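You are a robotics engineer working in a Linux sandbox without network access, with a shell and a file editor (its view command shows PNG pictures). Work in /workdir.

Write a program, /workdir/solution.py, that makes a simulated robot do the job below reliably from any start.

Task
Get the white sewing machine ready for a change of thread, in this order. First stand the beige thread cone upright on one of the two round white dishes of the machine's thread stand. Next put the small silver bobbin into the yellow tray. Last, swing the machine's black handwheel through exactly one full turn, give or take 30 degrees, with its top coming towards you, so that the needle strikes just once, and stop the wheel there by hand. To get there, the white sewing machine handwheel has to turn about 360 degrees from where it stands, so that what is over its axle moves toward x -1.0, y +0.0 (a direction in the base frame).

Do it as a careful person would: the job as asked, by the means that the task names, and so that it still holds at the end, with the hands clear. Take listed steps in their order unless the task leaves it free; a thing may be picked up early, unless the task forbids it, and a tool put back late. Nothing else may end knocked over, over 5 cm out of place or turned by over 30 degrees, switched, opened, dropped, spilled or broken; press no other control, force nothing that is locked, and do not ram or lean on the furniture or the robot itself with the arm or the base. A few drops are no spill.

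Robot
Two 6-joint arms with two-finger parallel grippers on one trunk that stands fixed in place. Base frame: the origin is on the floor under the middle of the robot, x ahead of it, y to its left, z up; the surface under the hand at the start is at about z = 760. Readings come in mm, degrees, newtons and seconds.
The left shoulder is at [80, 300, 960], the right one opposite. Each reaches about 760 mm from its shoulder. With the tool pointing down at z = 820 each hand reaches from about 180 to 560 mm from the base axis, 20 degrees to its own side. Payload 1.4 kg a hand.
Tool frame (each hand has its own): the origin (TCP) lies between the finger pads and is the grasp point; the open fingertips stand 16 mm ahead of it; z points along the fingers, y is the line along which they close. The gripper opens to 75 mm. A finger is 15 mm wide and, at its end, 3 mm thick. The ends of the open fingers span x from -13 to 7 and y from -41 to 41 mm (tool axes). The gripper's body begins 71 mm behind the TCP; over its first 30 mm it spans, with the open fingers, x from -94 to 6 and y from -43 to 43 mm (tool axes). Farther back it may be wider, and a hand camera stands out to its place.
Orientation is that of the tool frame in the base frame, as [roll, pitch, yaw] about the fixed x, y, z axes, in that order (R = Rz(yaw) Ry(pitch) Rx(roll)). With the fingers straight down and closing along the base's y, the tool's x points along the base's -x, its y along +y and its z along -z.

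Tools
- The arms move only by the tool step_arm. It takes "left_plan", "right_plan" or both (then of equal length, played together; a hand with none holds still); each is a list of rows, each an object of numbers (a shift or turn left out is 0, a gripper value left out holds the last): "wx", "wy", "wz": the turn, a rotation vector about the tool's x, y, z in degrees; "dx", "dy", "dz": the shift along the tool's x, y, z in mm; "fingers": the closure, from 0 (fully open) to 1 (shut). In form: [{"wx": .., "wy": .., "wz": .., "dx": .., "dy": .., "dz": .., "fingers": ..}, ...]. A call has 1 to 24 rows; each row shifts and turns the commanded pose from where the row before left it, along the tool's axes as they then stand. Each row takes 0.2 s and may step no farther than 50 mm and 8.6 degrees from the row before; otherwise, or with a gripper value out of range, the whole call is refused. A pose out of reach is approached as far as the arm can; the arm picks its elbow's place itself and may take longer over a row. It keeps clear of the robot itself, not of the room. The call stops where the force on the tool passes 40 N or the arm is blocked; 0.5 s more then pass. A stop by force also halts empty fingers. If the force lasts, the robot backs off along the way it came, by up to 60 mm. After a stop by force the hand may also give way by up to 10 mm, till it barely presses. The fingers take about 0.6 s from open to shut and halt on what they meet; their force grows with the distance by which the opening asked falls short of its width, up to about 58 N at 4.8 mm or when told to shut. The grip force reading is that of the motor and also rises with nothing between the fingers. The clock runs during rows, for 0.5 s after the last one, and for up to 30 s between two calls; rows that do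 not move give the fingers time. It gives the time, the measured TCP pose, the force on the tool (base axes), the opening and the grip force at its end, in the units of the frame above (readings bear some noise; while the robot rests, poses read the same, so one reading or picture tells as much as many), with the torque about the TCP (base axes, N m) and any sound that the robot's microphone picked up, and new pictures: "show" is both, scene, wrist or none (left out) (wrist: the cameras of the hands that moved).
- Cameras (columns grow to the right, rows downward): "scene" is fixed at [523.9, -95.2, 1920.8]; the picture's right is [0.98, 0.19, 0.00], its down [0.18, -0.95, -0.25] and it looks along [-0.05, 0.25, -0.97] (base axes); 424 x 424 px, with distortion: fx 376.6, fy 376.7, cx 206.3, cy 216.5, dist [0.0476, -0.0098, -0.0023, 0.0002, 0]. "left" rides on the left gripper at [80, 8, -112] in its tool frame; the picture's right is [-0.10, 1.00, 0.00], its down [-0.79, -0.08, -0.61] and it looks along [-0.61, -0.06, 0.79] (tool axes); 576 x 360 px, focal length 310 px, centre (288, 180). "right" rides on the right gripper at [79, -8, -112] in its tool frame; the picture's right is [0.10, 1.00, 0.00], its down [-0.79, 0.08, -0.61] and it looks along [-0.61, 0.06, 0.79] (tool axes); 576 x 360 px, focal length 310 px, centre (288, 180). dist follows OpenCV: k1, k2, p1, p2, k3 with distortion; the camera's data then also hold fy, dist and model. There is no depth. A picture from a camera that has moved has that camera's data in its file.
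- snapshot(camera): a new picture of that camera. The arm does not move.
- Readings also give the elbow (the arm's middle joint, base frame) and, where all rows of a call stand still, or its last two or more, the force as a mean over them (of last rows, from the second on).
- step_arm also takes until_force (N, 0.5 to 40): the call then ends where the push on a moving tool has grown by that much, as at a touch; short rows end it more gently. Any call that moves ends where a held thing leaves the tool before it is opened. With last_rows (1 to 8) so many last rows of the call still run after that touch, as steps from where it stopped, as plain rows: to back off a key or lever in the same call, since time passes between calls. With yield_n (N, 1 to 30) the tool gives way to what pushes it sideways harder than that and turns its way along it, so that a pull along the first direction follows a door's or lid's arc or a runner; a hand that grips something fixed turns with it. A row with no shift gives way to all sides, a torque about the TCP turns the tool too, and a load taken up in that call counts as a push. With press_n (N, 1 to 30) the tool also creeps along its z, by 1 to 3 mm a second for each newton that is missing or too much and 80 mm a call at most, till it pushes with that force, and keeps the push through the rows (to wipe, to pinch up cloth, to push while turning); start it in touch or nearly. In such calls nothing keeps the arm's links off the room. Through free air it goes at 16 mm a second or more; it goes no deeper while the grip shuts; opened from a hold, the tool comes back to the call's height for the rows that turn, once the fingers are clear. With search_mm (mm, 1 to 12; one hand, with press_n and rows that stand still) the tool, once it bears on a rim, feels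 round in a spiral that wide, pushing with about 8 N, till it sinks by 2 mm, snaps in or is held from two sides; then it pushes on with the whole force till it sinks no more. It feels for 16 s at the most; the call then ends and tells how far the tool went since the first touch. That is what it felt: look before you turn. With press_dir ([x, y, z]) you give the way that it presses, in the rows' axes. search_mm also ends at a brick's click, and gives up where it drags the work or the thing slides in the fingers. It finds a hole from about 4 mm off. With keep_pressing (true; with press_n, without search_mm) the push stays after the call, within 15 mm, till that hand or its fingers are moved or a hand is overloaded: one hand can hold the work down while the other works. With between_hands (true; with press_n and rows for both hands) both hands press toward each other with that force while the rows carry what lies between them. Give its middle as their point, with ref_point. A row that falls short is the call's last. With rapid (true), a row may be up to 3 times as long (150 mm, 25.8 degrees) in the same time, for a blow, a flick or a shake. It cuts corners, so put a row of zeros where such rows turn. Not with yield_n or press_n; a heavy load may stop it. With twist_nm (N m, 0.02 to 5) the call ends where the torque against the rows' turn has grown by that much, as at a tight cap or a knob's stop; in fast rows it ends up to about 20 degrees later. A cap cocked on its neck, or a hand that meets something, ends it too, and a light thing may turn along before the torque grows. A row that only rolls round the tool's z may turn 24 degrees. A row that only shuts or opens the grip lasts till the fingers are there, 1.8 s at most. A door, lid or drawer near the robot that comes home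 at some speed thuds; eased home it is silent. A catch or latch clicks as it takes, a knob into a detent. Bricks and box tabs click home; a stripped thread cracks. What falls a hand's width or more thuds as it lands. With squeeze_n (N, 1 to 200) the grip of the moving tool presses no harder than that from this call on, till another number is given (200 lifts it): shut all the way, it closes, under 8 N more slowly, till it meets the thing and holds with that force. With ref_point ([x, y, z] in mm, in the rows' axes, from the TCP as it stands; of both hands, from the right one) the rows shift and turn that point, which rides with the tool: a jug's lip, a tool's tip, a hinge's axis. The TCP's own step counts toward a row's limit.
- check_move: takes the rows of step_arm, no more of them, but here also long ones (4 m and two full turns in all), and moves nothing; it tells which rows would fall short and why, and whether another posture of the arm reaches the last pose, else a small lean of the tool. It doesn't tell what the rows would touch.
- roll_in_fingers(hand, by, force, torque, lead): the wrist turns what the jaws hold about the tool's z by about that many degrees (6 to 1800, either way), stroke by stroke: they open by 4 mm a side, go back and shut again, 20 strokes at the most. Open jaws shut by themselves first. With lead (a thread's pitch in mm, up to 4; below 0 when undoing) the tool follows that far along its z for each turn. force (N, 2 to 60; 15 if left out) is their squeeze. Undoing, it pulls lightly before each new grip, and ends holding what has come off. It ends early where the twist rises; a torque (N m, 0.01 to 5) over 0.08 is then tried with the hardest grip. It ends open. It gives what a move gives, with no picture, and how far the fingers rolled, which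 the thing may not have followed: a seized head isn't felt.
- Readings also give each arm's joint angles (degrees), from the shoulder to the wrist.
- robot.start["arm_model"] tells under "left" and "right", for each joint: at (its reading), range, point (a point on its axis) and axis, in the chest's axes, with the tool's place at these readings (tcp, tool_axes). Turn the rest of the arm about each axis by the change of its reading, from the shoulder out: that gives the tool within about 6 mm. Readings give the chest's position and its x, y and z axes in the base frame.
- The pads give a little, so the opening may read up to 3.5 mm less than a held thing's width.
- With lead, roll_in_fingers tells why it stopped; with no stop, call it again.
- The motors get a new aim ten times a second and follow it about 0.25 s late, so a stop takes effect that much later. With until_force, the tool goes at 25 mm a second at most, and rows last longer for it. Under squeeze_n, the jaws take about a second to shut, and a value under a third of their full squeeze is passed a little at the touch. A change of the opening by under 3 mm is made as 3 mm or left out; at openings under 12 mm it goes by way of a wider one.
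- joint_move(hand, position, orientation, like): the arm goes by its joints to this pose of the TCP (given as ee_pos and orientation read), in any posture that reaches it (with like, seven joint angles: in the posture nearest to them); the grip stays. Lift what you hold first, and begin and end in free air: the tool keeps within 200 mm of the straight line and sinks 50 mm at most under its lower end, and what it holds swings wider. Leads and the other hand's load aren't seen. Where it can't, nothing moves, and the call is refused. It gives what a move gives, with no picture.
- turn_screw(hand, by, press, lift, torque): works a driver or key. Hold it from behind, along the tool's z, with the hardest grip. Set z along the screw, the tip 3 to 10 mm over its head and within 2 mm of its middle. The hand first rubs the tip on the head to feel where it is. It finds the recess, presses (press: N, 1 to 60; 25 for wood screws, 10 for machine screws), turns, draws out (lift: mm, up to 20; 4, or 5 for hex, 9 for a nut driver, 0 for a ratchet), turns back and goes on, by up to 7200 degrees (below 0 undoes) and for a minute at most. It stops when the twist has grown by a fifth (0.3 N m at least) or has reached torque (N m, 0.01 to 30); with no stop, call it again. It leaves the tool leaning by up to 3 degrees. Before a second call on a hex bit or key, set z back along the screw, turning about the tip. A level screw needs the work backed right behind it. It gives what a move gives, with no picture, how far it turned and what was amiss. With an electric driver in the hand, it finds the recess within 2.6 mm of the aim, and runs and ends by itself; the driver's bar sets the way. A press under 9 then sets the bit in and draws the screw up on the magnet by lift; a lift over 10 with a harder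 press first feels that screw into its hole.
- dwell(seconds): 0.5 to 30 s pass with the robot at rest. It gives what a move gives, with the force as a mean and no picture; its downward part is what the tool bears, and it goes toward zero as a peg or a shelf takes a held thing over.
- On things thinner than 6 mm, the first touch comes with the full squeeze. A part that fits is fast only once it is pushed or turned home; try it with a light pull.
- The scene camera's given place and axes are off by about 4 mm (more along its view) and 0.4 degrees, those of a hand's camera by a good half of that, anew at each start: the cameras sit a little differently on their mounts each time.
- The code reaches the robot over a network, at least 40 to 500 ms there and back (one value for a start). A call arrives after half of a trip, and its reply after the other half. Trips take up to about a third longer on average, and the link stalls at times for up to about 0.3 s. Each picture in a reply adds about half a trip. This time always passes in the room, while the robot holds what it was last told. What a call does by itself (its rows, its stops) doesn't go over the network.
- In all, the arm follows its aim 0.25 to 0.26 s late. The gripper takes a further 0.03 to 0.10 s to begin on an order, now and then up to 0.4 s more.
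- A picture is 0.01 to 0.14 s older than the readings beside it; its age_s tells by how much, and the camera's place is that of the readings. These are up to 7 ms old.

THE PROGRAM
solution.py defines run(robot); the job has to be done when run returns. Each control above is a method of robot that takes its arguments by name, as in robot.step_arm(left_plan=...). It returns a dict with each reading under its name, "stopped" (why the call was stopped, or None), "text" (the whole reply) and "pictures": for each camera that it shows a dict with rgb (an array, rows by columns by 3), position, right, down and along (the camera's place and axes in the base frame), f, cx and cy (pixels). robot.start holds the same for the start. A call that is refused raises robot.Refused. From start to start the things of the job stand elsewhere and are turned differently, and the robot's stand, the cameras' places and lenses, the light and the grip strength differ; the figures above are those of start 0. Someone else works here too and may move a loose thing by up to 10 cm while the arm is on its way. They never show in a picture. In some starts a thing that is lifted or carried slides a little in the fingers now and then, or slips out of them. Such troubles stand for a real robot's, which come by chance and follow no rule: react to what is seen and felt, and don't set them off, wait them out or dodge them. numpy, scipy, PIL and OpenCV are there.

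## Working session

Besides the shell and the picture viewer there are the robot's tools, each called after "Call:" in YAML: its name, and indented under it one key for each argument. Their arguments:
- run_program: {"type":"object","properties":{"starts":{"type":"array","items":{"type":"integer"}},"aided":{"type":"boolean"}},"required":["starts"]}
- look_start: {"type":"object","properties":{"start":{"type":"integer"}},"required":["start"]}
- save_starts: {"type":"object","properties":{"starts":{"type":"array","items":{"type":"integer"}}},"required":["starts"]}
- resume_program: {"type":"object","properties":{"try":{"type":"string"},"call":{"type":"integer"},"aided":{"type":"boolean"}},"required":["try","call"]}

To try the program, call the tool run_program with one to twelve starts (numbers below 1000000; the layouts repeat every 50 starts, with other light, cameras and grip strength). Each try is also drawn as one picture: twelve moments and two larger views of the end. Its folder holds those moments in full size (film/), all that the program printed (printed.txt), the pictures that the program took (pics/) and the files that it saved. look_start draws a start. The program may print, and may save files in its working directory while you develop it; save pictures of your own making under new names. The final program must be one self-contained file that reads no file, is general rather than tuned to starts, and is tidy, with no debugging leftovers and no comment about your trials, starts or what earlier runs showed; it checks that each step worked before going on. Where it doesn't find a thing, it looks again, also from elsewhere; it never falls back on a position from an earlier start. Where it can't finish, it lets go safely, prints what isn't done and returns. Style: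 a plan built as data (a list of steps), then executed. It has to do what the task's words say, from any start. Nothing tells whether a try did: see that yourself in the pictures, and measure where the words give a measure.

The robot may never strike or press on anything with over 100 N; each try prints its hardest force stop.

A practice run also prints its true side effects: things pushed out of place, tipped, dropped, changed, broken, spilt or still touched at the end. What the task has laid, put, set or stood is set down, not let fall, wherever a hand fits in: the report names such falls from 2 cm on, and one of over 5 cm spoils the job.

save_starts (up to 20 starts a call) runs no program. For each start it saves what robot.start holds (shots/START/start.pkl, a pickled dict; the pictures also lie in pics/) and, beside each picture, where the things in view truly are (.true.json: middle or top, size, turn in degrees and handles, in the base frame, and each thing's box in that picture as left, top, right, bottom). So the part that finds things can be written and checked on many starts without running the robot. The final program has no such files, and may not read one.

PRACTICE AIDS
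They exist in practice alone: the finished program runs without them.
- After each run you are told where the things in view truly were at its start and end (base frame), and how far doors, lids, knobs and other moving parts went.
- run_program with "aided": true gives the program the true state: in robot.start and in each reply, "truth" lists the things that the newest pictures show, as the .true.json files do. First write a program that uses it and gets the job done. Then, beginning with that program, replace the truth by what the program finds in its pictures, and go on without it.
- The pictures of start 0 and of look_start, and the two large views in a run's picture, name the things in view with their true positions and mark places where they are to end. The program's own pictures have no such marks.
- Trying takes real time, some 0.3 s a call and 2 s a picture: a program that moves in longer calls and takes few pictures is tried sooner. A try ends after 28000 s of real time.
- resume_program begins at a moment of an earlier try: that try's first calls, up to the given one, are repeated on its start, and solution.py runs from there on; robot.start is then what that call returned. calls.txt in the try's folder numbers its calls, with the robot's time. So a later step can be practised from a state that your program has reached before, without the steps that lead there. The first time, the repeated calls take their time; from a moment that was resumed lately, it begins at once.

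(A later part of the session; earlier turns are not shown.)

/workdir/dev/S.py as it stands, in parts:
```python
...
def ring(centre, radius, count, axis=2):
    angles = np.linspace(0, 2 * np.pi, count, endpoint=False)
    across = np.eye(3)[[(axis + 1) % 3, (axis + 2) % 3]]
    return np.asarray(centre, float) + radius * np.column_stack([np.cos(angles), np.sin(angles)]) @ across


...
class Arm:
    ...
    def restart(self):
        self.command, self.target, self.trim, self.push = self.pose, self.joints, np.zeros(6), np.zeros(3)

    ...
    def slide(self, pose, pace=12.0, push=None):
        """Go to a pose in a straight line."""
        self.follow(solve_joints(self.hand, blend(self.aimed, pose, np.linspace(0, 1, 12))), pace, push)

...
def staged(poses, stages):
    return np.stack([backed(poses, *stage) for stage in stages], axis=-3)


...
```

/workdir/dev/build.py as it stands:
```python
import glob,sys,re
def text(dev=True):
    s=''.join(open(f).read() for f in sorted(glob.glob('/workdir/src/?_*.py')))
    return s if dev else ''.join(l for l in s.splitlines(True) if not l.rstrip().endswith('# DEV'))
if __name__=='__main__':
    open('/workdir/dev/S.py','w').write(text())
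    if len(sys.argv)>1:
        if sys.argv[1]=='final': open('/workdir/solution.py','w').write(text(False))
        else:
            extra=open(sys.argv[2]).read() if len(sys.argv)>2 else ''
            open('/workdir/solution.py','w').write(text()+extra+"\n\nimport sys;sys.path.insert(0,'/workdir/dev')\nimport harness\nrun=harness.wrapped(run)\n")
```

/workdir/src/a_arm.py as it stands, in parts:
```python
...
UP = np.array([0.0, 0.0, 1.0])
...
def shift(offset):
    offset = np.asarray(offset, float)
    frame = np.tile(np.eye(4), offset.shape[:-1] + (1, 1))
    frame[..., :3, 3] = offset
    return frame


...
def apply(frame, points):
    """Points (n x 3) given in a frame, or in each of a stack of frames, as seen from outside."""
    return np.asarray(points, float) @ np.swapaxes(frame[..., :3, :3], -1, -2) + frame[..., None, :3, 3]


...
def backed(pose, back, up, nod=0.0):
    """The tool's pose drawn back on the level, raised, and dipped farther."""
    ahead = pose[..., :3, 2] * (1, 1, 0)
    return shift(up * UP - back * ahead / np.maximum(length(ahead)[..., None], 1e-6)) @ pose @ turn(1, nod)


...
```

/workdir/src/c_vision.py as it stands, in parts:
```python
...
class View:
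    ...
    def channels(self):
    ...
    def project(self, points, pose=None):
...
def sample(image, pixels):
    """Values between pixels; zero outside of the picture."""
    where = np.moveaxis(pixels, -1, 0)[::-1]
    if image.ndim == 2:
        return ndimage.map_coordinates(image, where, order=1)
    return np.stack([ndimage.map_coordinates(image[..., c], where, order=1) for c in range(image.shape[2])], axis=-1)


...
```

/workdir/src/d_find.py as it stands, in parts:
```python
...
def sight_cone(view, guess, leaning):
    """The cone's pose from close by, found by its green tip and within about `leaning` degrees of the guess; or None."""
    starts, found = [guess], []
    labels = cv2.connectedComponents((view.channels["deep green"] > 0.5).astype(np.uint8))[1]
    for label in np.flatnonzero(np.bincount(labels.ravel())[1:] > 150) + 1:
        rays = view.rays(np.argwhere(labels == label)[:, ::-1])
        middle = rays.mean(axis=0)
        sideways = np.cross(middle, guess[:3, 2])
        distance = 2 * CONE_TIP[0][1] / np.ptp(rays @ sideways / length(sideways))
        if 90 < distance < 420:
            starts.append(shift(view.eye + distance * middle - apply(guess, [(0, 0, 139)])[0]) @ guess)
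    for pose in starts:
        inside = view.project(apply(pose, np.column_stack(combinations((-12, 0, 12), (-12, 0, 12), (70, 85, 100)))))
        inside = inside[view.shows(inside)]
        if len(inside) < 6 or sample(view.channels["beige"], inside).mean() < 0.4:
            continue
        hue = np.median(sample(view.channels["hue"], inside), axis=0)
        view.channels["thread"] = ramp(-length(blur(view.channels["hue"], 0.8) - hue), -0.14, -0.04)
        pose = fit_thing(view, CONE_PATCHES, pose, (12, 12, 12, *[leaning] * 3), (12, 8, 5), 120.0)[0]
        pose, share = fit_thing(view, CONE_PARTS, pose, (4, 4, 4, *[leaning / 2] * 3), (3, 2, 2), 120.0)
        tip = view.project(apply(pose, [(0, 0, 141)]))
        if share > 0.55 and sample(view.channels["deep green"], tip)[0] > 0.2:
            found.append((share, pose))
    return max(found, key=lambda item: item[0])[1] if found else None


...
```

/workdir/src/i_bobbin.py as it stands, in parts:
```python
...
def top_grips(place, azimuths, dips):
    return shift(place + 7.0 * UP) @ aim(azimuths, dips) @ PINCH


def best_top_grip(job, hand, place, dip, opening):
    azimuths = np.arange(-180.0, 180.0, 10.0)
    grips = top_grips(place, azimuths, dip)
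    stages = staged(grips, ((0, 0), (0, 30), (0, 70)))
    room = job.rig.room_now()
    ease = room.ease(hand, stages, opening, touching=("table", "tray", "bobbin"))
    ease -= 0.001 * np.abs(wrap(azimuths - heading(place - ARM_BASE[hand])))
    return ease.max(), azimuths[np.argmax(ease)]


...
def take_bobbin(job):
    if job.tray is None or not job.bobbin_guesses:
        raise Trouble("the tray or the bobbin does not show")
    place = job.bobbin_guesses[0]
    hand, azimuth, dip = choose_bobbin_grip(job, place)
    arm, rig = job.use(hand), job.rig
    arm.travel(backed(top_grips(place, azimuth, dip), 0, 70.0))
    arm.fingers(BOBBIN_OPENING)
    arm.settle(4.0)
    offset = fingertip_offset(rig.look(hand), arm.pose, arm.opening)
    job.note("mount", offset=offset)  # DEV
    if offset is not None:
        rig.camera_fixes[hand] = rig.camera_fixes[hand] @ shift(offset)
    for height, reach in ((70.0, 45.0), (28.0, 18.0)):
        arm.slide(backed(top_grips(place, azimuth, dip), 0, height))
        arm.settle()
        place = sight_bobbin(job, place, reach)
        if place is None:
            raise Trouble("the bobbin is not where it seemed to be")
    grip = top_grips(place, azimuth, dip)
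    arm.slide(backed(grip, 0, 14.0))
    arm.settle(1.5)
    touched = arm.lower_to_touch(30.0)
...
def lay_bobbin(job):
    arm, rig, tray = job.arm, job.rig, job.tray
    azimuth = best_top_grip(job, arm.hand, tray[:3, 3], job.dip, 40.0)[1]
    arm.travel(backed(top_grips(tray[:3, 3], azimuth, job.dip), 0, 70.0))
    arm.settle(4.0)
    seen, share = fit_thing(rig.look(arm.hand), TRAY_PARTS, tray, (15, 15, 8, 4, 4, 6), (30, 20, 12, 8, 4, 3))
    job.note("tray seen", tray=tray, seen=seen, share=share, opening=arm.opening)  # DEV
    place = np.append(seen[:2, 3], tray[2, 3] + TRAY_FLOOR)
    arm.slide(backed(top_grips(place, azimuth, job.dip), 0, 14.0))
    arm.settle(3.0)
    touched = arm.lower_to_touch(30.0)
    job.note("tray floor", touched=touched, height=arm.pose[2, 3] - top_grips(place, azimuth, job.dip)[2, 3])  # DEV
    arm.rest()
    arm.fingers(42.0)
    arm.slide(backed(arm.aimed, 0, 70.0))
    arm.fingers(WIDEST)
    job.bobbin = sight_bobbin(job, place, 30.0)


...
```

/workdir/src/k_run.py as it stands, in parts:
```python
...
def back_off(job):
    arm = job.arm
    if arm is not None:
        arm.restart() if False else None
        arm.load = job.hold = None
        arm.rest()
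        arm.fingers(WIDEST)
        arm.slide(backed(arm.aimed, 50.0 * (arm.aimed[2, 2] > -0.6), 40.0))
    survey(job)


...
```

View /workdir/start0/pics/000_scene.png

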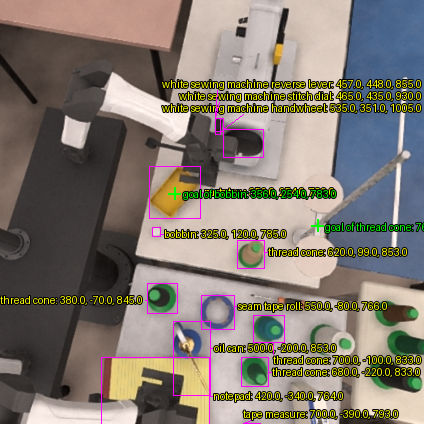

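```bash
cd /workdir; ls runs/014_start0 runs/014_start0/pics | head -70; cat dev/data.py dev/mont.py dev/wire.py dev/t_reach.py; cat shots/0/pics/*scene*.true.json 2>/dev/null | head -80 || ls -R shots/0
```

```text
runs/014_start0:
calls.txt
film
film.png
log.pkl
pics
printed.txt
solution.py

runs/014_start0/pics:
000_left.json
000_left.png
000_right.json
000_right.png
000_scene.json
000_scene.png
001_scene.json
001_scene.png
007_scene.json
007_scene.png
012_left.json
012_left.png
016_left.json
016_left.png
018_left.json
018_left.png
025_scene.json
025_scene.png
030_left.json
030_left.png
035_left.json
035_left.png
038_left.json
038_left.png
045_scene.json
045_scene.png
050_left.json
050_left.png
055_left.json
055_left.png
058_left.json
058_left.png
063_left.json
063_left.png
067_left.json
067_left.png
071_left.json
071_left.png
086_scene.json
086_scene.png
091_left.json
091_left.png
093_left.json
093_left.png
100_left.json
100_left.png
110_left.json
110_left.png
114_left.json
114_left.png
117_left.json
117_left.png
130_left.json
130_left.png
134_left.json
134_left.png
139_left.json
139_left.png
142_left.json
142_left.png
import json,pickle,numpy as np,cv2
def load(s):
    d=pickle.load(open(f'/workdir/shots/{s}/start.pkl','rb'));t=[]
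    for c in ['scene','left','right']: t+=json.load(open(f'/workdir/shots/{s}/pics/000_{c}.true.json'))['things']
    w=[x for x in t if x['name'].endswith('handwheel')][0]
    ax=np.array(w['axis']);ax/=np.linalg.norm(ax);Y=-ax;X=np.array([Y[1],-Y[0],0])
    M=np.eye(4);M[:3,0]=X;M[:3,1]=Y;M[:2,3]=w['centre'][:2]
    tr=[x for x in t if x['name'] in('parts tray','finished tray')][0]
    return d,dict(M=M,cone=np.array(t[0]['centre']),bobbin=np.array([x for x in t if x['name']=='bobbin'][0]['centre']),tray=np.array(tr.get('centre',tr.get('top'))),tray_yaw=tr['yaw'],all=t)
def proj(p,P):
    d=np.asarray(P,float)-p['position'];z=d@p['along'];x=d@p['right']/z;y=d@p['down']/z
    if 'dist' in p:
        k1,k2,p1,p2,k3=p['dist'];r=x*x+y*y;g=1+r*(k1+r*(k2+r*k3))
        x,y=x*g+2*p1*x*y+p2*(r+2*x*x),y*g+p1*(r+2*y*y)+2*p2*x*y
    return np.stack([p['cx']+p['f']*x,p['cy']+p.get('fy',p['f'])*y],-1)
import sys,glob
from PIL import Image
def mont(files,out,cols=3,scale=1):
    ims=[Image.open(f).convert('RGB') for f in files]
    ims=[i.resize((int(i.width*scale),int(i.height*scale)),Image.BICUBIC) for i in ims]
    w=max(i.width for i in ims);h=max(i.height for i in ims)
    im=Image.new('RGB',(w*min(cols,len(ims)),h*((len(ims)+cols-1)//cols)))
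    for k,i in enumerate(ims): im.paste(i,(w*(k%cols),h*(k//cols)))
    im.save(out)
if __name__=='__main__': mont(sys.argv[3:],'/workdir/dev/a.png',int(sys.argv[1]),float(sys.argv[2]))
import sys;sys.path.insert(0,'/workdir/dev')
from data import *
def box(x0,x1,y0,y1,z0,z1):
    C=np.array([[x,y,z] for x in(x0,x1) for y in(y0,y1) for z in(z0,z1)],float)
    return [np.linspace(C[i],C[j],12) for i in range(8) for j in range(i+1,8) if bin(i^j).count('1')==1]
def circ(c,r,ax):
    a=np.linspace(0,2*np.pi,40);u=np.eye(3)[(ax+1)%3];v=np.eye(3)[(ax+2)%3]
    return [np.array(c)+r*(np.outer(np.cos(a),u)+np.outer(np.sin(a),v))]
def draw(p,lines,k=2,col=(255,0,0),im=None):
    if im is None: im=cv2.resize(p['rgb'],None,fx=k,fy=k,interpolation=cv2.INTER_CUBIC)
    for L in lines:
        ok=(L-p['position'])@p['along']>30
        uv=proj(p,L[ok])*k
        if len(uv)>1 and np.abs(uv).max()<1e4: cv2.polylines(im,[np.round((uv-.5)*8).astype('i4')],False,col,1,cv2.LINE_AA,3)
    return im
def tf(M,lines): return [L@M[:3,:3].T+M[:3,3] for L in lines]
def grid(ims,cols,out='/workdir/dev/a.png'):
    h=max(i.shape[0] for i in ims);w=max(i.shape[1] for i in ims)
    G=np.zeros((h*((len(ims)+cols-1)//cols),w*cols,3),'u1')
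    for k,i in enumerate(ims): G[h*(k//cols):h*(k//cols)+i.shape[0],w*(k%cols):w*(k%cols)+i.shape[1]]=i
    cv2.imwrite(out,G[...,::-1])
import sys,time;sys.path[:0]=['/workdir/dev']
from wire import *
from S import *
import lib0
np.set_printoptions(precision=2,suppress=True,linewidth=170)
for s in range(50):
    d,t=load(s);M=t['M'];room=Room(M);t0=time.time()
    room.put_box('tray',shift([*t['tray'][:2],780])@turn(2,t['tray_yaw']),TRAY_SIZE)
    out=''
    cone=np.array([*t['cone'][:2],780])
    for h in HANDS:
        az=np.arange(-130,131,10.)
        best=[]
        for dip in (5,10,15,20,25):
            def poses(foot,lift): 
                g=shift(foot+112*UP)@aim(az,dip)@shift([0,0,4]);back=turn(2,az)[:,:3,0]
                return np.stack([shift(-b*back+u*UP)@g for b,u in lift],1)
            e1=room.ease(h,poses(cone,[(0,0),(80,25),(0,25)]),75)
            e2=np.array([room.ease(h,poses(D,[(0,0),(80,20),(0,30)]),75) for D in apply(M,DISHES)])
            best.append((min(e1.max(),e2.max()),e1.max(),e2.max(),az[e1.argmax()]))
        best=np.array(best)
        if best[:,2].max()>0: out+=' | %s pick %s place %s az %s'%(h[0],best[:,1].clip(0),best[:,2].clip(0),best[:,3])
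    print(s,out)
{"time_s": 0.0, "things": [{"name": "thread cone", "centre": [620.0, 99.0, 853.0], "size": [76.0, 72.0, 147.0], "yaw": -20.0, "tilt": 0, "foot_top_z": [780.0, 927.0], "box": [237, 240, 264, 268]}, {"name": "white sewing machine thread stand", "top": [765.0, 180.0, 966.0], "size": [280.0, 110.0], "yaw": -90.0}, {"name": "bobbin", "centre": [325.0, 120.0, 785.0], "size": [26.0, 26.0, 11.0], "yaw": 125.0, "tilt": 0, "foot_top_z": [780.0, 791.0], "box": [152, 227, 160, 236]}, {"name": "finished tray", "top": [356.0, 254.0, 783.0], "size": [140.0, 80.0], "yaw": 63.0}, {"name": "white sewing machine handwheel", "centre": [535.0, 351.0, 1005.0], "handles": [[535.0, 348.0, 1005.0]], "moves": "turns", "axis": [0.0, -1.0, 0.0], "pivot": [535.0, 368.0, 1005.0], "now": -0.0, "shut_open": [0.0, 360.0], "box": [223, 129, 263, 157]}, {"name": "parts tray", "centre": [356.0, 254.0, 789.0], "size": [150.0, 90.0, 18.0], "yaw": 63.0, "tilt": 0, "foot_top_z": [780.0, 798.0], "box": [149, 166, 200, 218]}, {"name": "notepad", "centre": [420.0, -340.0, 764.0], "size": [210.0, 297.0, 8.0], "yaw": 100.0, "tilt": 0, "foot_top_z": [760.0, 768.0], "box": [101, 357, 209, 436]}, {"name": "white sewing machine stitch dial", "centre": [465.0, 435.0, 930.0], "handles": [[457.0, 435.0, 930.0]], "moves": "turns", "axis": [1.0, 0.0, 0.0], "pivot": [475.0, 435.0, 930.0], "now": 90.0, "shut_open": [0.0, 180.0], "box": [215, 118, 223, 131]}, {"name": "white sewing machine reverse lever", "centre": [457.0, 448.0, 855.0], "handles": [[454.0, 465.0, 855.0]], "moves": "turns", "axis": [-1.0, 0.0, 0.0], "pivot": [465.0, 400.0, 855.0], "now": 0.0, "shut_open": [0.0, 30.0], "box": [215, 118, 220, 134]}, {"name": "oil can", "centre": [500.0, -200.0, 853.0], "size": [186.0, 78.0, 186.0], "yaw": 130.0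, "tilt": 0, "foot_top_z": [760.0, 946.0], "handles": [[442.0, -130.0, 820.0]], "box": [173, 321, 210, 395]}, {"name": "thread cone", "centre": [380.0, -70.0, 845.0], "size": [87.0, 83.0, 169.0], "yaw": 177.0, "tilt": 0, "foot_top_z": [760.0, 929.0], "box": [147, 283, 177, 313]}, {"name": "seam tape roll", "centre": [550.0, -80.0, 766.0], "size": [100.0, 100.0, 13.0], "yaw": 90.0, "tilt": 0, "foot_top_z": [760.0, 773.0], "box": [201, 295, 234, 329]}, {"name": "thread cone", "centre": [680.0, -220.0, 833.0], "size": [76.0, 72.0, 147.0], "yaw": -179.0, "tilt": 0, "foot_top_z": [760.0, 907.0], "box": [241, 357, 268, 386]}, {"name": "tape measure", "centre": [700.0, -390.0, 793.0], "size": [72.0, 32.0, 67.0], "yaw": 120.0, "tilt": 1, "foot_top_z": [760.0, 827.0], "box": [243, 423, 260, 436]}, {"name": "thread cone", "centre": [700.0, -100.0, 833.0], "size": [76.0, 72.0, 147.0], "yaw": 27.0, "tilt": 0, "foot_top_z": [760.0, 907.0], "box": [253, 315, 284, 342]}, {"name": "cardboard core", "centre": [560.0, -580.0, 660.0], "size": [48.0, 48.0, 240.0], "yaw": 90.0, "tilt": 0, "foot_top_z": [540.0, 780.0]}]}
```

```bash
cd /workdir; python - <<'E'
import re
p='src/d_find.py';s=open(p).read()
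s=s.replace('''        tip = view.project(apply(pose, [(0, 0, 141)]))
        if share > 0.55 and sample(view.channels["deep green"], tip)[0] > 0.2:''','''        tip = view.project(apply(pose, ring((0, 0, 145), 8.0, 8)))
        if share > 0.55 and sample(view.channels["deep green"], tip).max() > 0.3:''')
open(p,'w').write(s)
p='src/i_bobbin.py';s=open(p).read()
s=s.replace('''def best_top_grip(job''','''def hovering(grips, distance):
    """The tool drawn back along its fingers, so that the hand's camera still sees the place."""
    return shift(0.2 * distance * UP) @ grips @ shift([0, 0, -0.8 * distance])


def best_top_grip(job''')
s=s.replace('''stages = staged(grips, ((0, 0), (0, 30), (0, 70)))''','''stages = np.stack([hovering(grips, distance) for distance in (0.0, 30.0, 70.0)], axis=1)''')
s=s.replace('backed(top_grips(place, azimuth, dip), 0, 70.0)','hovering(top_grips(place, azimuth, dip), 70.0)')
s=s.replace('backed(top_grips(place, azimuth, dip), 0, height)','hovering(top_grips(place, azimuth, dip), height)')
s=s.replace('backed(top_grips(tray[:3, 3], azimuth, job.dip), 0, 70.0)','hovering(top_grips(tray[:3, 3], azimuth, job.dip), 70.0)')
s=s.replace('arm.slide(backed(arm.aimed, 0, 70.0))','arm.slide(backed(arm.aimed, 0, 20.0))\n    arm.slide(hovering(arm.aimed, 50.0))')
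open(p,'w').write(s)
p='src/k_run.py';s=open(p).read()
s=s.replace("        arm.restart() if False else None\n","")
open(p,'w').write(s)
E
python dev/build.py dev
```

```text
(no output)
```

Call:
run_program:
  starts: [1,2,3,4,5,6,7,9]
  aided: true

```text
start 1: the program ran to its end; ended at 246 s after 147 calls; force stops 0; side effects: none; picture: runs/015_start1/film.png
truly, at the start (base frame, mm): thread cone middle [484.0, -125.0, 853.0], turned 68.0 degrees; white sewing machine thread stand top [715.0, -70.0, 966.0], turned -90.0 degrees; bobbin middle [336.0, 5.0, 785.0], turned 83.0 degrees; finished tray top [277.0, 237.0, 783.0], turned -113.0 degrees; white sewing machine handwheel middle [485.0, 101.0, 1005.0], turned to -0.0 degrees (shut 0.0, open 360.0); thread cone middle [330.0, -320.0, 845.0], turned 177.0 degrees; oil can middle [450.0, -450.0, 853.0], turned 130.0 degrees; seam tape roll middle [500.0, -330.0, 766.0], turned 90.0 degrees; parts tray middle [277.0, 237.0, 789.0], turned -113.0 degrees; white sewing machine bobbin cover middle [485.0, 403.0, 799.0], slid to 0.0 (shut 0.0, open 70.0); white sewing machine reverse lever middle [407.0, 198.0, 855.0], turned to 0.0 degrees (shut 0.0, open 30.0); white sewing machine stitch dial middle [415.0, 185.0, 930.0], turned to 90.0 degrees (shut 0.0, open 180.0); white sewing machine foot lifter middle [446.0, 565.0, 912.0], turned to -0.0 degrees (shut 0.0, open 60.0); thread cone middle [650.0, -350.0, 833.0], turned 27.0 degrees; thread cone middle [630.0, -470.0, 833.0], turned -179.0 degrees; cross screwdriver middle [670.0, -265.0, 772.0], turned -180.0 degrees
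truly, at the end (base frame, mm): thread cone middle [722.0, -161.0, 1039.0], turned 85.0 degrees; white sewing machine thread stand top [715.0, -70.0, 966.0], turned -90.0 degrees; bobbin middle [271.0, 235.0, 789.0], turned 2.0 degrees; finished tray top [274.0, 238.0, 783.0], turned -113.0 degrees; white sewing machine handwheel middle [485.0, 101.0, 1005.0], turned to 362.7 degrees (shut 0.0, open 360.0); thread cone middle [330.0, -320.0, 845.0], turned 177.0 degrees; oil can middle [450.0, -450.0, 853.0], turned 130.0 degrees; white sewing machine foot lifter middle [446.0, 565.0, 912.0], turned to -0.0 degrees (shut 0.0, open 60.0); seam tape roll middle [500.0, -330.0, 766.0], turned 90.0 degrees; parts tray middle [274.0, 238.0, 789.0], turned -113.0 degrees; notepad middle [370.0, -590.0, 764.0], turned 100.0 degrees; white sewing machine stitch dial middle [415.0, 185.0, 930.0], turned to 90.0 degrees (shut 0.0, open 180.0); white sewing machine bobbin cover middle [485.0, 403.0, 799.0], slid to 0.0 (shut 0.0, open 70.0); white sewing machine reverse lever middle [407.0, 198.0, 855.0], turned to 0.0 degrees (shut 0.0, open 30.0); thread cone middle [650.0, -350.0, 833.0], turned 27.0 degrees; thread cone middle [630.0, -470.0, 833.0], turned -179.0 degrees
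truly, parts that move: white sewing machine handwheel turns from 0 (shut) to 360 (open) degrees: -0 at the start, -0 to 362.8 on the way, 362.7 at the end; white sewing machine bobbin cover slides from 0 (shut) to 70 (open) mm: 0 at the start, 0 to 0 on the way, 0 at the end; white sewing machine reverse lever turns from 0 (shut) to 30 (open) degrees: 0 at the start, 0 to 0 on the way, 0 at the end; white sewing machine stitch dial turns from 0 (shut) to 180 (open) degrees: 90 at the start, 90 to 90 on the way, 90 at the end; white sewing machine foot lifter turns from 0 (shut) to 60 (open) degrees: -0 at the start, -0 to -0 on the way, -0 at the end; white sewing machine table power switch turns from 0 (shut) to 90 (open) degrees: 0 at the start, 0 to 0 on the way, 0 at the end
put the bobbin into the tray: the bobbin is not where it seemed to be
Done.

start 2: the program ran to its end; ended at 110 s after 77 calls; force stops 0; side effects: none; picture: runs/015_start2/film.png
truly, at the start (base frame, mm): thread cone middle [430.0, -60.0, 853.0], turned -173.0 degrees; white sewing machine thread stand top [715.0, -70.0, 966.0], turned -90.0 degrees; bobbin middle [335.0, -99.0, 785.0], turned 130.0 degrees; finished tray top [290.0, 73.0, 783.0], turned 104.0 degrees; white sewing machine handwheel middle [485.0, 101.0, 1005.0], turned to -0.0 degrees (shut 0.0, open 360.0); thread cone middle [330.0, -320.0, 845.0], turned 177.0 degrees; oil can middle [450.0, -450.0, 853.0], turned 130.0 degrees; seam tape roll middle [500.0, -330.0, 766.0], turned 90.0 degrees; white sewing machine bobbin cover middle [485.0, 403.0, 799.0], slid to 0.0 (shut 0.0, open 70.0); white sewing machine reverse lever middle [407.0, 198.0, 855.0], turned to 0.0 degrees (shut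 0.0, open 30.0); white sewing machine stitch dial middle [415.0, 185.0, 930.0], turned to 90.0 degrees (shut 0.0, open 180.0); white sewing machine foot lifter middle [446.0, 565.0, 912.0], turned to -0.0 degrees (shut 0.0, open 60.0); thread cone middle [650.0, -350.0, 833.0], turned 27.0 degrees; thread cone middle [630.0, -470.0, 833.0], turned -179.0 degrees; cross screwdriver middle [670.0, -265.0, 772.0], turned -180.0 degrees; notepad middle [370.0, -590.0, 764.0], turned 100.0 degrees
truly, at the end (base frame, mm): thread cone middle [721.0, -151.0, 1039.0], turned -160.0 degrees; white sewing machine thread stand top [715.0, -70.0, 966.0], turned -90.0 degrees; bobbin middle [335.0, -99.0, 785.0], turned 130.0 degrees; finished tray top [290.0, 73.0, 783.0], turned 104.0 degrees; white sewing machine handwheel middle [485.0, 101.0, 1005.0], turned to -0.0 degrees (shut 0.0, open 360.0); thread cone middle [330.0, -320.0, 845.0], turned 177.0 degrees; oil can middle [450.0, -450.0, 853.0], turned 130.0 degrees; white sewing machine foot lifter middle [446.0, 565.0, 912.0], turned to -0.0 degrees (shut 0.0, open 60.0); seam tape roll middle [500.0, -330.0, 766.0], turned 90.0 degrees; notepad middle [370.0, -590.0, 764.0], turned 100.0 degrees; white sewing machine stitch dial middle [415.0, 185.0, 930.0], turned to 90.0 degrees (shut 0.0, open 180.0); white sewing machine bobbin cover middle [485.0, 403.0, 799.0], slid to 0.0 (shut 0.0, open 70.0); white sewing machine reverse lever middle [407.0, 198.0, 855.0], turned to 0.0 degrees (shut 0.0, open 30.0); thread cone middle [650.0, -350.0, 833.0], turned 27.0 degrees; thread cone middle [630.0, -470.0, 833.0], turned -179.0 degrees
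truly, parts that move: white sewing machine handwheel turns from 0 (shut) to 360 (open) degrees: -0 at the start, -0 to -0 on the way, -0 at the end; white sewing machine bobbin cover slides from 0 (shut) to 70 (open) mm: 0 at the start, 0 to 0 on the way, 0 at the end; white sewing machine reverse lever turns from 0 (shut) to 30 (open) degrees: 0 at the start, 0 to 0 on the way, 0 at the end; white sewing machine stitch dial turns from 0 (shut) to 180 (open) degrees: 90 at the start, 90 to 90 on the way, 90 at the end; white sewing machine foot lifter turns from 0 (shut) to 60 (open) degrees: -0 at the start, -0 to -0 on the way, -0 at the end; white sewing machine table power switch turns from 0 (shut) to 90 (open) degrees: 0 at the start, 0 to 0 on the way, 0 at the end; white sewing machine presser foot slides from 0 (shut) to 18 (open) mm: -0 at the start, -0 to -0 on the way, -0 at the end
put the bobbin into the tray: the bobbin is not where it seemed to be
put the bobbin into the tray: the bobbin is not where it seemed to be
put the bobbin into the tray: the bobbin is not where it seemed to be
Not done: put the bobbin into the tray; turn the handwheel once

start 3: the program ran to its end; ended at 184 s after 116 calls; force stops 0; side effects: none; picture: runs/015_start3/film.png
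truly, at the start (base frame, mm): thread cone middle [559.0, 17.0, 853.0], turned 39.0 degrees; white sewing machine thread stand top [765.0, 80.0, 966.0], turned -90.0 degrees; bobbin middle [373.0, 164.0, 785.0], turned -171.0 degrees; finished tray top [325.0, 267.0, 783.0], turned 90.0 degrees; white sewing machine handwheel middle [535.0, 251.0, 1005.0], turned to -0.0 degrees (shut 0.0, open 360.0); parts tray middle [325.0, 267.0, 789.0], turned 90.0 degrees; oil can middle [500.0, -300.0, 853.0], turned 130.0 degrees; thread cone middle [380.0, -170.0, 845.0], turned 177.0 degrees; white sewing machine reverse lever middle [457.0, 348.0, 855.0], turned to 0.0 degrees (shut 0.0, open 30.0); white sewing machine stitch dial middle [465.0, 335.0, 930.0], turned to 90.0 degrees (shut 0.0, open 180.0); notepad middle [420.0, -440.0, 764.0], turned 100.0 degrees; seam tape roll middle [550.0, -180.0, 766.0], turned 90.0 degrees; white sewing machine table power switch middle [275.0, 170.0, 685.0], turned to 0.0 degrees (shut 0.0, open 90.0); thread cone middle [680.0, -320.0, 833.0], turned -179.0 degrees; thread cone middle [700.0, -200.0, 833.0], turned 27.0 degrees; white sewing machine bobbin cover middle [535.0, 553.0, 799.0], slid to 0.0 (shut 0.0, open 70.0)
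truly, at the end (base frame, mm): thread cone middle [775.0, 165.0, 1039.0], turned 70.0 degrees; white sewing machine thread stand top [765.0, 80.0, 966.0], turned -90.0 degrees; bobbin middle [320.0, 269.0, 789.0], turned 108.0 degrees; finished tray top [323.0, 265.0, 783.0], turned 89.0 degrees; white sewing machine handwheel middle [535.0, 251.0, 1005.0], turned to -12.4 degrees (shut 0.0, open 360.0); white sewing machine stitch dial middle [465.0, 335.0, 930.0], turned to 90.0 degrees (shut 0.0, open 180.0); parts tray middle [323.0, 265.0, 789.0], turned 89.0 degrees; white sewing machine reverse lever middle [457.0, 348.0, 855.0], turned to 0.0 degrees (shut 0.0, open 30.0); thread cone middle [380.0, -170.0, 845.0], turned 177.0 degrees; oil can middle [500.0, -300.0, 853.0], turned 130.0 degrees; notepad middle [420.0, -440.0, 764.0], turned 100.0 degrees; seam tape roll middle [550.0, -180.0, 766.0], turned 90.0 degrees
truly, parts that move: white sewing machine handwheel turns from 0 (shut) to 360 (open) degrees: -0 at the start, -13.9 to -0 on the way, -12.4 at the end; white sewing machine reverse lever turns from 0 (shut) to 30 (open) degrees: 0 at the start, 0 to 0 on the way, 0 at the end; white sewing machine stitch dial turns from 0 (shut) to 180 (open) degrees: 90 at the start, 90 to 90 on the way, 90 at the end; white sewing machine table power switch turns from 0 (shut) to 90 (open) degrees: 0 at the start, 0 to 0 on the way, 0 at the end; white sewing machine bobbin cover slides from 0 (shut) to 70 (open) mm: 0 at the start, 0 to 0 on the way, 0 at the end
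turn the handwheel once: stopped in row 14 (right hand): the arm was blocked (hand on something outside); the commanded pose is now the measured one
turn the handwheel once: the right arm cannot reach
Not done: turn the handwheel once

start 4: the program ran to its end; ended at 126 s after 77 calls; force stops 0; side effects: none; picture: runs/015_start4/film.png
truly, at the start (base frame, mm): thread cone middle [587.0, -164.0, 853.0], turned 12.0 degrees; white sewing machine thread stand top [765.0, -120.0, 966.0], turned -90.0 degrees; bobbin middle [414.0, -47.0, 785.0], turned -147.0 degrees; finished tray top [329.0, 151.0, 783.0], turned -78.0 degrees; white sewing machine handwheel middle [535.0, 51.0, 1005.0], turned to -0.0 degrees (shut 0.0, open 360.0); thread cone middle [380.0, -370.0, 845.0], turned 177.0 degrees; seam tape roll middle [550.0, -380.0, 766.0], turned 90.0 degrees; parts tray middle [329.0, 151.0, 789.0], turned -78.0 degrees; oil can middle [500.0, -500.0, 853.0], turned 130.0 degrees; white sewing machine reverse lever middle [457.0, 148.0, 855.0], turned to 0.0 degrees (shut 0.0, open 30.0); thread cone middle [700.0, -400.0, 833.0], turned 27.0 degrees; white sewing machine stitch dial middle [465.0, 135.0, 930.0], turned to 90.0 degrees (shut 0.0, open 180.0); white sewing machine bobbin cover middle [535.0, 353.0, 799.0], slid to 0.0 (shut 0.0, open 70.0); cross screwdriver middle [720.0, -315.0, 772.0], turned -180.0 degrees; white sewing machine foot lifter middle [496.0, 515.0, 912.0], turned to -0.0 degrees (shut 0.0, open 60.0); thread cone middle [680.0, -520.0, 833.0], turned -179.0 degrees
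truly, at the end (base frame, mm): thread cone middle [766.0, -209.0, 1039.0], turned 12.0 degrees; white sewing machine thread stand top [765.0, -120.0, 966.0], turned -90.0 degrees; bobbin middle [414.0, -47.0, 785.0], turned -147.0 degrees; finished tray top [329.0, 151.0, 783.0], turned -78.0 degrees; white sewing machine handwheel middle [535.0, 51.0, 1005.0], turned to -0.0 degrees (shut 0.0, open 360.0); thread cone middle [380.0, -370.0, 845.0], turned 177.0 degrees; oil can middle [500.0, -500.0, 853.0], turned 130.0 degrees; white sewing machine foot lifter middle [496.0, 515.0, 912.0], turned to -0.0 degrees (shut 0.0, open 60.0); seam tape roll middle [550.0, -380.0, 766.0], turned 90.0 degrees; notepad middle [420.0, -640.0, 764.0], turned 100.0 degrees
truly, parts that move: white sewing machine handwheel turns from 0 (shut) to 360 (open) degrees: -0 at the start, -0 to -0 on the way, -0 at the end; white sewing machine reverse lever turns from 0 (shut) to 30 (open) degrees: 0 at the start, 0 to 0 on the way, 0 at the end; white sewing machine stitch dial turns from 0 (shut) to 180 (open) degrees: 90 at the start, 90 to 90 on the way, 90 at the end; white sewing machine bobbin cover slides from 0 (shut) to 70 (open) mm: 0 at the start, 0 to 0 on the way, 0 at the end; white sewing machine foot lifter turns from 0 (shut) to 60 (open) degrees: -0 at the start, -0 to -0 on the way, -0 at the end; white sewing machine table power switch turns from 0 (shut) to 90 (open) degrees: 0 at the start, 0 to 0 on the way, 0 at the end
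put the bobbin into the tray: the bobbin is not where it seemed to be
put the bobbin into the tray: the bobbin is not where it seemed to be
put the bobbin into the tray: the bobbin is not where it seemed to be
Not done: put the bobbin into the tray; turn the handwheel once

start 5: the program ran to its end; ended at 159 s after 115 calls; force stops 0; side effects: none; picture: runs/015_start5/film.png
truly, at the start (base frame, mm): thread cone middle [574.0, -66.0, 853.0], turned 26.0 degrees; white sewing machine thread stand top [715.0, -70.0, 966.0], turned -90.0 degrees; bobbin middle [425.0, 9.0, 785.0], turned -89.0 degrees; finished tray top [265.0, 192.0, 783.0], turned -91.0 degrees; white sewing machine handwheel middle [485.0, 101.0, 1005.0], turned to -0.0 degrees (shut 0.0, open 360.0); thread cone middle [330.0, -320.0, 845.0], turned 177.0 degrees; oil can middle [450.0, -450.0, 853.0], turned 130.0 degrees; seam tape roll middle [500.0, -330.0, 766.0], turned 90.0 degrees; parts tray middle [265.0, 192.0, 789.0], turned -91.0 degrees; white sewing machine reverse lever middle [407.0, 198.0, 855.0], turned to 0.0 degrees (shut 0.0, open 30.0); white sewing machine bobbin cover middle [485.0, 403.0, 799.0], slid to 0.0 (shut 0.0, open 70.0); white sewing machine stitch dial middle [415.0, 185.0, 930.0], turned to 90.0 degrees (shut 0.0, open 180.0); thread cone middle [650.0, -350.0, 833.0], turned 27.0 degrees; thread cone middle [630.0, -470.0, 833.0], turned -179.0 degrees; cross screwdriver middle [670.0, -265.0, 772.0], turned -180.0 degrees; notepad middle [370.0, -590.0, 764.0], turned 100.0 degrees
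truly, at the end (base frame, mm): thread cone middle [721.0, -148.0, 1039.0], turned 36.0 degrees; white sewing machine thread stand top [715.0, -70.0, 966.0], turned -90.0 degrees; bobbin middle [272.0, 202.0, 789.0], turned -128.0 degrees; finished tray top [271.0, 197.0, 783.0], turned -92.0 degrees; white sewing machine handwheel middle [485.0, 101.0, 1005.0], turned to 369.4 degrees (shut 0.0, open 360.0); thread cone middle [330.0, -320.0, 845.0], turned 177.0 degrees; oil can middle [450.0, -450.0, 853.0], turned 130.0 degrees; white sewing machine stitch dial middle [415.0, 185.0, 930.0], turned to 90.0 degrees (shut 0.0, open 180.0); white sewing machine reverse lever middle [407.0, 198.0, 855.0], turned to 0.0 degrees (shut 0.0, open 30.0); parts tray middle [271.0, 197.0, 789.0], turned -92.0 degrees; seam tape roll middle [500.0, -330.0, 766.0], turned 90.0 degrees; notepad middle [370.0, -590.0, 764.0], turned 100.0 degrees; thread cone middle [650.0, -350.0, 833.0], turned 27.0 degrees; thread cone middle [630.0, -470.0, 833.0], turned -179.0 degrees
truly, parts that move: white sewing machine handwheel turns from 0 (shut) to 360 (open) degrees: -0 at the start, -0 to 369.6 on the way, 369.4 at the end; white sewing machine reverse lever turns from 0 (shut) to 30 (open) degrees: 0 at the start, 0 to 0 on the way, 0 at the end; white sewing machine bobbin cover slides from 0 (shut) to 70 (open) mm: 0 at the start, 0 to 0 on the way, 0 at the end; white sewing machine stitch dial turns from 0 (shut) to 180 (open) degrees: 90 at the start, 90 to 90 on the way, 90 at the end; white sewing machine table power switch turns from 0 (shut) to 90 (open) degrees: 0 at the start, 0 to 0 on the way, 0 at the end
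Done.

start 6: the program ran to its end; ended at 111 s after 76 calls; force stops 0; side effects: none; picture: runs/015_start6/film.png
truly, at the start (base frame, mm): thread cone middle [498.0, -106.0, 853.0], turned -73.0 degrees; white sewing machine thread stand top [765.0, -220.0, 966.0], turned -90.0 degrees; bobbin middle [353.0, -250.0, 785.0], turned 6.0 degrees; finished tray top [335.0, 92.0, 783.0], turned -80.0 degrees; white sewing machine handwheel middle [535.0, -49.0, 1005.0], turned to -0.0 degrees (shut 0.0, open 360.0); thread cone middle [380.0, -470.0, 845.0], turned 177.0 degrees; white sewing machine foot lifter middle [496.0, 415.0, 912.0], turned to -0.0 degrees (shut 0.0, open 60.0); parts tray middle [335.0, 92.0, 789.0], turned -80.0 degrees; white sewing machine bobbin cover middle [535.0, 253.0, 799.0], slid to 0.0 (shut 0.0, open 70.0); seam tape roll middle [550.0, -480.0, 766.0], turned 90.0 degrees; white sewing machine table power switch middle [275.0, -130.0, 685.0], turned to 0.0 degrees (shut 0.0, open 90.0); white sewing machine reverse lever middle [457.0, 48.0, 855.0], turned to 0.0 degrees (shut 0.0, open 30.0); oil can middle [500.0, -600.0, 853.0], turned 130.0 degrees; white sewing machine stitch dial middle [465.0, 35.0, 930.0], turned to 90.0 degrees (shut 0.0, open 180.0); thread cone middle [700.0, -500.0, 833.0], turned 27.0 degrees; cross screwdriver middle [720.0, -415.0, 772.0], turned -180.0 degrees
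truly, at the end (base frame, mm): thread cone middle [760.0, -302.0, 1039.0], turned -102.0 degrees; white sewing machine thread stand top [765.0, -220.0, 966.0], turned -90.0 degrees; bobbin middle [353.0, -250.0, 785.0], turned 6.0 degrees; finished tray top [335.0, 92.0, 783.0], turned -80.0 degrees; white sewing machine handwheel middle [535.0, -49.0, 1005.0], turned to -0.0 degrees (shut 0.0, open 360.0); thread cone middle [380.0, -470.0, 845.0], turned 177.0 degrees; white sewing machine foot lifter middle [496.0, 415.0, 912.0], turned to -0.0 degrees (shut 0.0, open 60.0); parts tray middle [335.0, 92.0, 789.0], turned -80.0 degrees; white sewing machine bobbin cover middle [535.0, 253.0, 799.0], slid to 0.0 (shut 0.0, open 70.0); white sewing machine stitch dial middle [465.0, 35.0, 930.0], turned to 90.0 degrees (shut 0.0, open 180.0); oil can middle [500.0, -600.0, 853.0], turned 130.0 degrees; white sewing machine reverse lever middle [457.0, 48.0, 855.0], turned to 0.0 degrees (shut 0.0, open 30.0); seam tape roll middle [550.0, -480.0, 766.0], turned 90.0 degrees; white sewing machine table power switch middle [275.0, -130.0, 685.0], turned to 0.0 degrees (shut 0.0, open 90.0)
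truly, parts that move: white sewing machine handwheel turns from 0 (shut) to 360 (open) degrees: -0 at the start, -0 to -0 on the way, -0 at the end; white sewing machine foot lifter turns from 0 (shut) to 60 (open) degrees: -0 at the start, -0 to -0 on the way, -0 at the end; white sewing machine bobbin cover slides from 0 (shut) to 70 (open) mm: 0 at the start, 0 to 0 on the way, 0 at the end; white sewing machine table power switch turns from 0 (shut) to 90 (open) degrees: 0 at the start, 0 to 0 on the way, 0 at the end; white sewing machine reverse lever turns from 0 (shut) to 30 (open) degrees: 0 at the start, 0 to 0 on the way, 0 at the end; white sewing machine stitch dial turns from 0 (shut) to 180 (open) degrees: 90 at the start, 90 to 90 on the way, 90 at the end; white sewing machine presser foot slides from 0 (shut) to 18 (open) mm: -0 at the start, -0 to -0 on the way, -0 at the end
put the bobbin into the tray: the bobbin is not where it seemed to be
put the bobbin into the tray: the bobbin is not where it seemed to be
put the bobbin into the tray: the bobbin is not where it seemed to be
Not done: put the bobbin into the tray; turn the handwheel once

start 7: the program ran to its end; ended at 189 s after 118 calls; force stops 0; side effects: none; picture: runs/015_start7/film.png
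truly, at the start (base frame, mm): thread cone middle [559.0, -127.0, 853.0], turned 92.0 degrees; white sewing machine thread stand top [715.0, -70.0, 966.0], turned -90.0 degrees; bobbin middle [321.0, -71.0, 785.0], turned -71.0 degrees; finished tray top [277.0, 146.0, 783.0], turned -89.0 degrees; white sewing machine handwheel middle [485.0, 101.0, 1005.0], turned to -0.0 degrees (shut 0.0, open 360.0); thread cone middle [330.0, -320.0, 845.0], turned 177.0 degrees; oil can middle [450.0, -450.0, 853.0], turned 130.0 degrees; seam tape roll middle [500.0, -330.0, 766.0], turned 90.0 degrees; white sewing machine bobbin cover middle [485.0, 403.0, 799.0], slid to 0.0 (shut 0.0, open 70.0); white sewing machine reverse lever middle [407.0, 198.0, 855.0], turned to 0.0 degrees (shut 0.0, open 30.0); white sewing machine stitch dial middle [415.0, 185.0, 930.0], turned to 90.0 degrees (shut 0.0, open 180.0); white sewing machine foot lifter middle [446.0, 565.0, 912.0], turned to -0.0 degrees (shut 0.0, open 60.0); parts tray middle [277.0, 146.0, 789.0], turned -89.0 degrees; thread cone middle [650.0, -350.0, 833.0], turned 27.0 degrees; thread cone middle [630.0, -470.0, 833.0], turned -179.0 degrees; cross screwdriver middle [670.0, -265.0, 772.0], turned -180.0 degrees
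truly, at the end (base frame, mm): thread cone middle [717.0, -149.0, 1039.0], turned 103.0 degrees; white sewing machine thread stand top [715.0, -70.0, 966.0], turned -90.0 degrees; bobbin middle [278.0, 152.0, 789.0], turned -36.0 degrees; finished tray top [277.0, 146.0, 783.0], turned -89.0 degrees; white sewing machine handwheel middle [485.0, 101.0, 1005.0], turned to 368.0 degrees (shut 0.0, open 360.0); thread cone middle [330.0, -320.0, 845.0], turned 177.0 degrees; white sewing machine foot lifter middle [446.0, 565.0, 912.0], turned to -0.0 degrees (shut 0.0, open 60.0); oil can middle [450.0, -450.0, 853.0], turned 130.0 degrees; white sewing machine stitch dial middle [415.0, 185.0, 930.0], turned to 90.0 degrees (shut 0.0, open 180.0); white sewing machine reverse lever middle [407.0, 198.0, 855.0], turned to 0.0 degrees (shut 0.0, open 30.0); white sewing machine bobbin cover middle [485.0, 403.0, 799.0], slid to 0.0 (shut 0.0, open 70.0); seam tape roll middle [500.0, -330.0, 766.0], turned 90.0 degrees; parts tray middle [277.0, 146.0, 789.0], turned -89.0 degrees; notepad middle [370.0, -590.0, 764.0], turned 100.0 degrees; thread cone middle [650.0, -350.0, 833.0], turned 27.0 degrees; thread cone middle [630.0, -470.0, 833.0], turned -179.0 degrees
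truly, parts that move: white sewing machine handwheel turns from 0 (shut) to 360 (open) degrees: -0 at the start, -0 to 368 on the way, 368 at the end; white sewing machine bobbin cover slides from 0 (shut) to 70 (open) mm: 0 at the start, 0 to 0 on the way, 0 at the end; white sewing machine reverse lever turns from 0 (shut) to 30 (open) degrees: 0 at the start, 0 to 0 on the way, 0 at the end; white sewing machine stitch dial turns from 0 (shut) to 180 (open) degrees: 90 at the start, 90 to 90 on the way, 90 at the end; white sewing machine foot lifter turns from 0 (shut) to 60 (open) degrees: -0 at the start, -0 to -0 on the way, -0 at the end; white sewing machine table power switch turns from 0 (shut) to 90 (open) degrees: 0 at the start, 0 to 0 on the way, 0 at the end
Done.

start 9: the program ran to its end; ended at 168 s after 119 calls; force stops 0; side effects: none; picture: runs/015_start9/film.png
truly, at the start (base frame, mm): thread cone middle [595.0, 8.0, 853.0], turned 39.0 degrees; white sewing machine thread stand top [765.0, -120.0, 966.0], turned -90.0 degrees; bobbin middle [333.0, -103.0, 785.0], turned 13.0 degrees; finished tray top [331.0, 97.0, 783.0], turned -69.0 degrees; white sewing machine handwheel middle [535.0, 51.0, 1005.0], turned to -0.0 degrees (shut 0.0, open 360.0); seam tape roll middle [550.0, -380.0, 766.0], turned 90.0 degrees; thread cone middle [380.0, -370.0, 845.0], turned 177.0 degrees; oil can middle [500.0, -500.0, 853.0], turned 130.0 degrees; white sewing machine reverse lever middle [457.0, 148.0, 855.0], turned to 0.0 degrees (shut 0.0, open 30.0); parts tray middle [331.0, 97.0, 789.0], turned -69.0 degrees; thread cone middle [700.0, -400.0, 833.0], turned 27.0 degrees; white sewing machine stitch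 dial middle [465.0, 135.0, 930.0], turned to 90.0 degrees (shut 0.0, open 180.0); white sewing machine bobbin cover middle [535.0, 353.0, 799.0], slid to 0.0 (shut 0.0, open 70.0); cross screwdriver middle [720.0, -315.0, 772.0], turned -180.0 degrees; white sewing machine foot lifter middle [496.0, 515.0, 912.0], turned to -0.0 degrees (shut 0.0, open 60.0); thread cone middle [680.0, -520.0, 833.0], turned -179.0 degrees
truly, at the end (base frame, mm): thread cone middle [769.0, -202.0, 1039.0], turned -21.0 degrees; white sewing machine thread stand top [765.0, -120.0, 966.0], turned -90.0 degrees; bobbin middle [337.0, 95.0, 789.0], turned 33.0 degrees; finished tray top [334.0, 95.0, 783.0], turned -69.0 degrees; white sewing machine handwheel middle [535.0, 51.0, 1005.0], turned to 363.3 degrees (shut 0.0, open 360.0); thread cone middle [380.0, -370.0, 845.0], turned 177.0 degrees; white sewing machine foot lifter middle [496.0, 515.0, 912.0], turned to -0.0 degrees (shut 0.0, open 60.0); oil can middle [500.0, -500.0, 853.0], turned 130.0 degrees; white sewing machine stitch dial middle [465.0, 135.0, 930.0], turned to 90.0 degrees (shut 0.0, open 180.0); white sewing machine bobbin cover middle [535.0, 353.0, 799.0], slid to 0.0 (shut 0.0, open 70.0); seam tape roll middle [550.0, -380.0, 766.0], turned 90.0 degrees; white sewing machine reverse lever middle [457.0, 148.0, 855.0], turned to 0.0 degrees (shut 0.0, open 30.0); parts tray middle [334.0, 95.0, 789.0], turned -69.0 degrees; notepad middle [420.0, -640.0, 764.0], turned 100.0 degrees
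truly, parts that move: white sewing machine handwheel turns from 0 (shut) to 360 (open) degrees: -0 at the start, -0.1 to 363.3 on the way, 363.3 at the end; white sewing machine reverse lever turns from 0 (shut) to 30 (open) degrees: 0 at the start, 0 to 0 on the way, 0 at the end; white sewing machine stitch dial turns from 0 (shut) to 180 (open) degrees: 90 at the start, 90 to 90 on the way, 90 at the end; white sewing machine bobbin cover slides from 0 (shut) to 70 (open) mm: 0 at the start, 0 to 0 on the way, 0 at the end; white sewing machine foot lifter turns from 0 (shut) to 60 (open) degrees: -0 at the start, -0 to -0 on the way, -0 at the end; white sewing machine table power switch turns from 0 (shut) to 90 (open) degrees: 0 at the start, 0 to 0 on the way, 0 at the end
Done.
```

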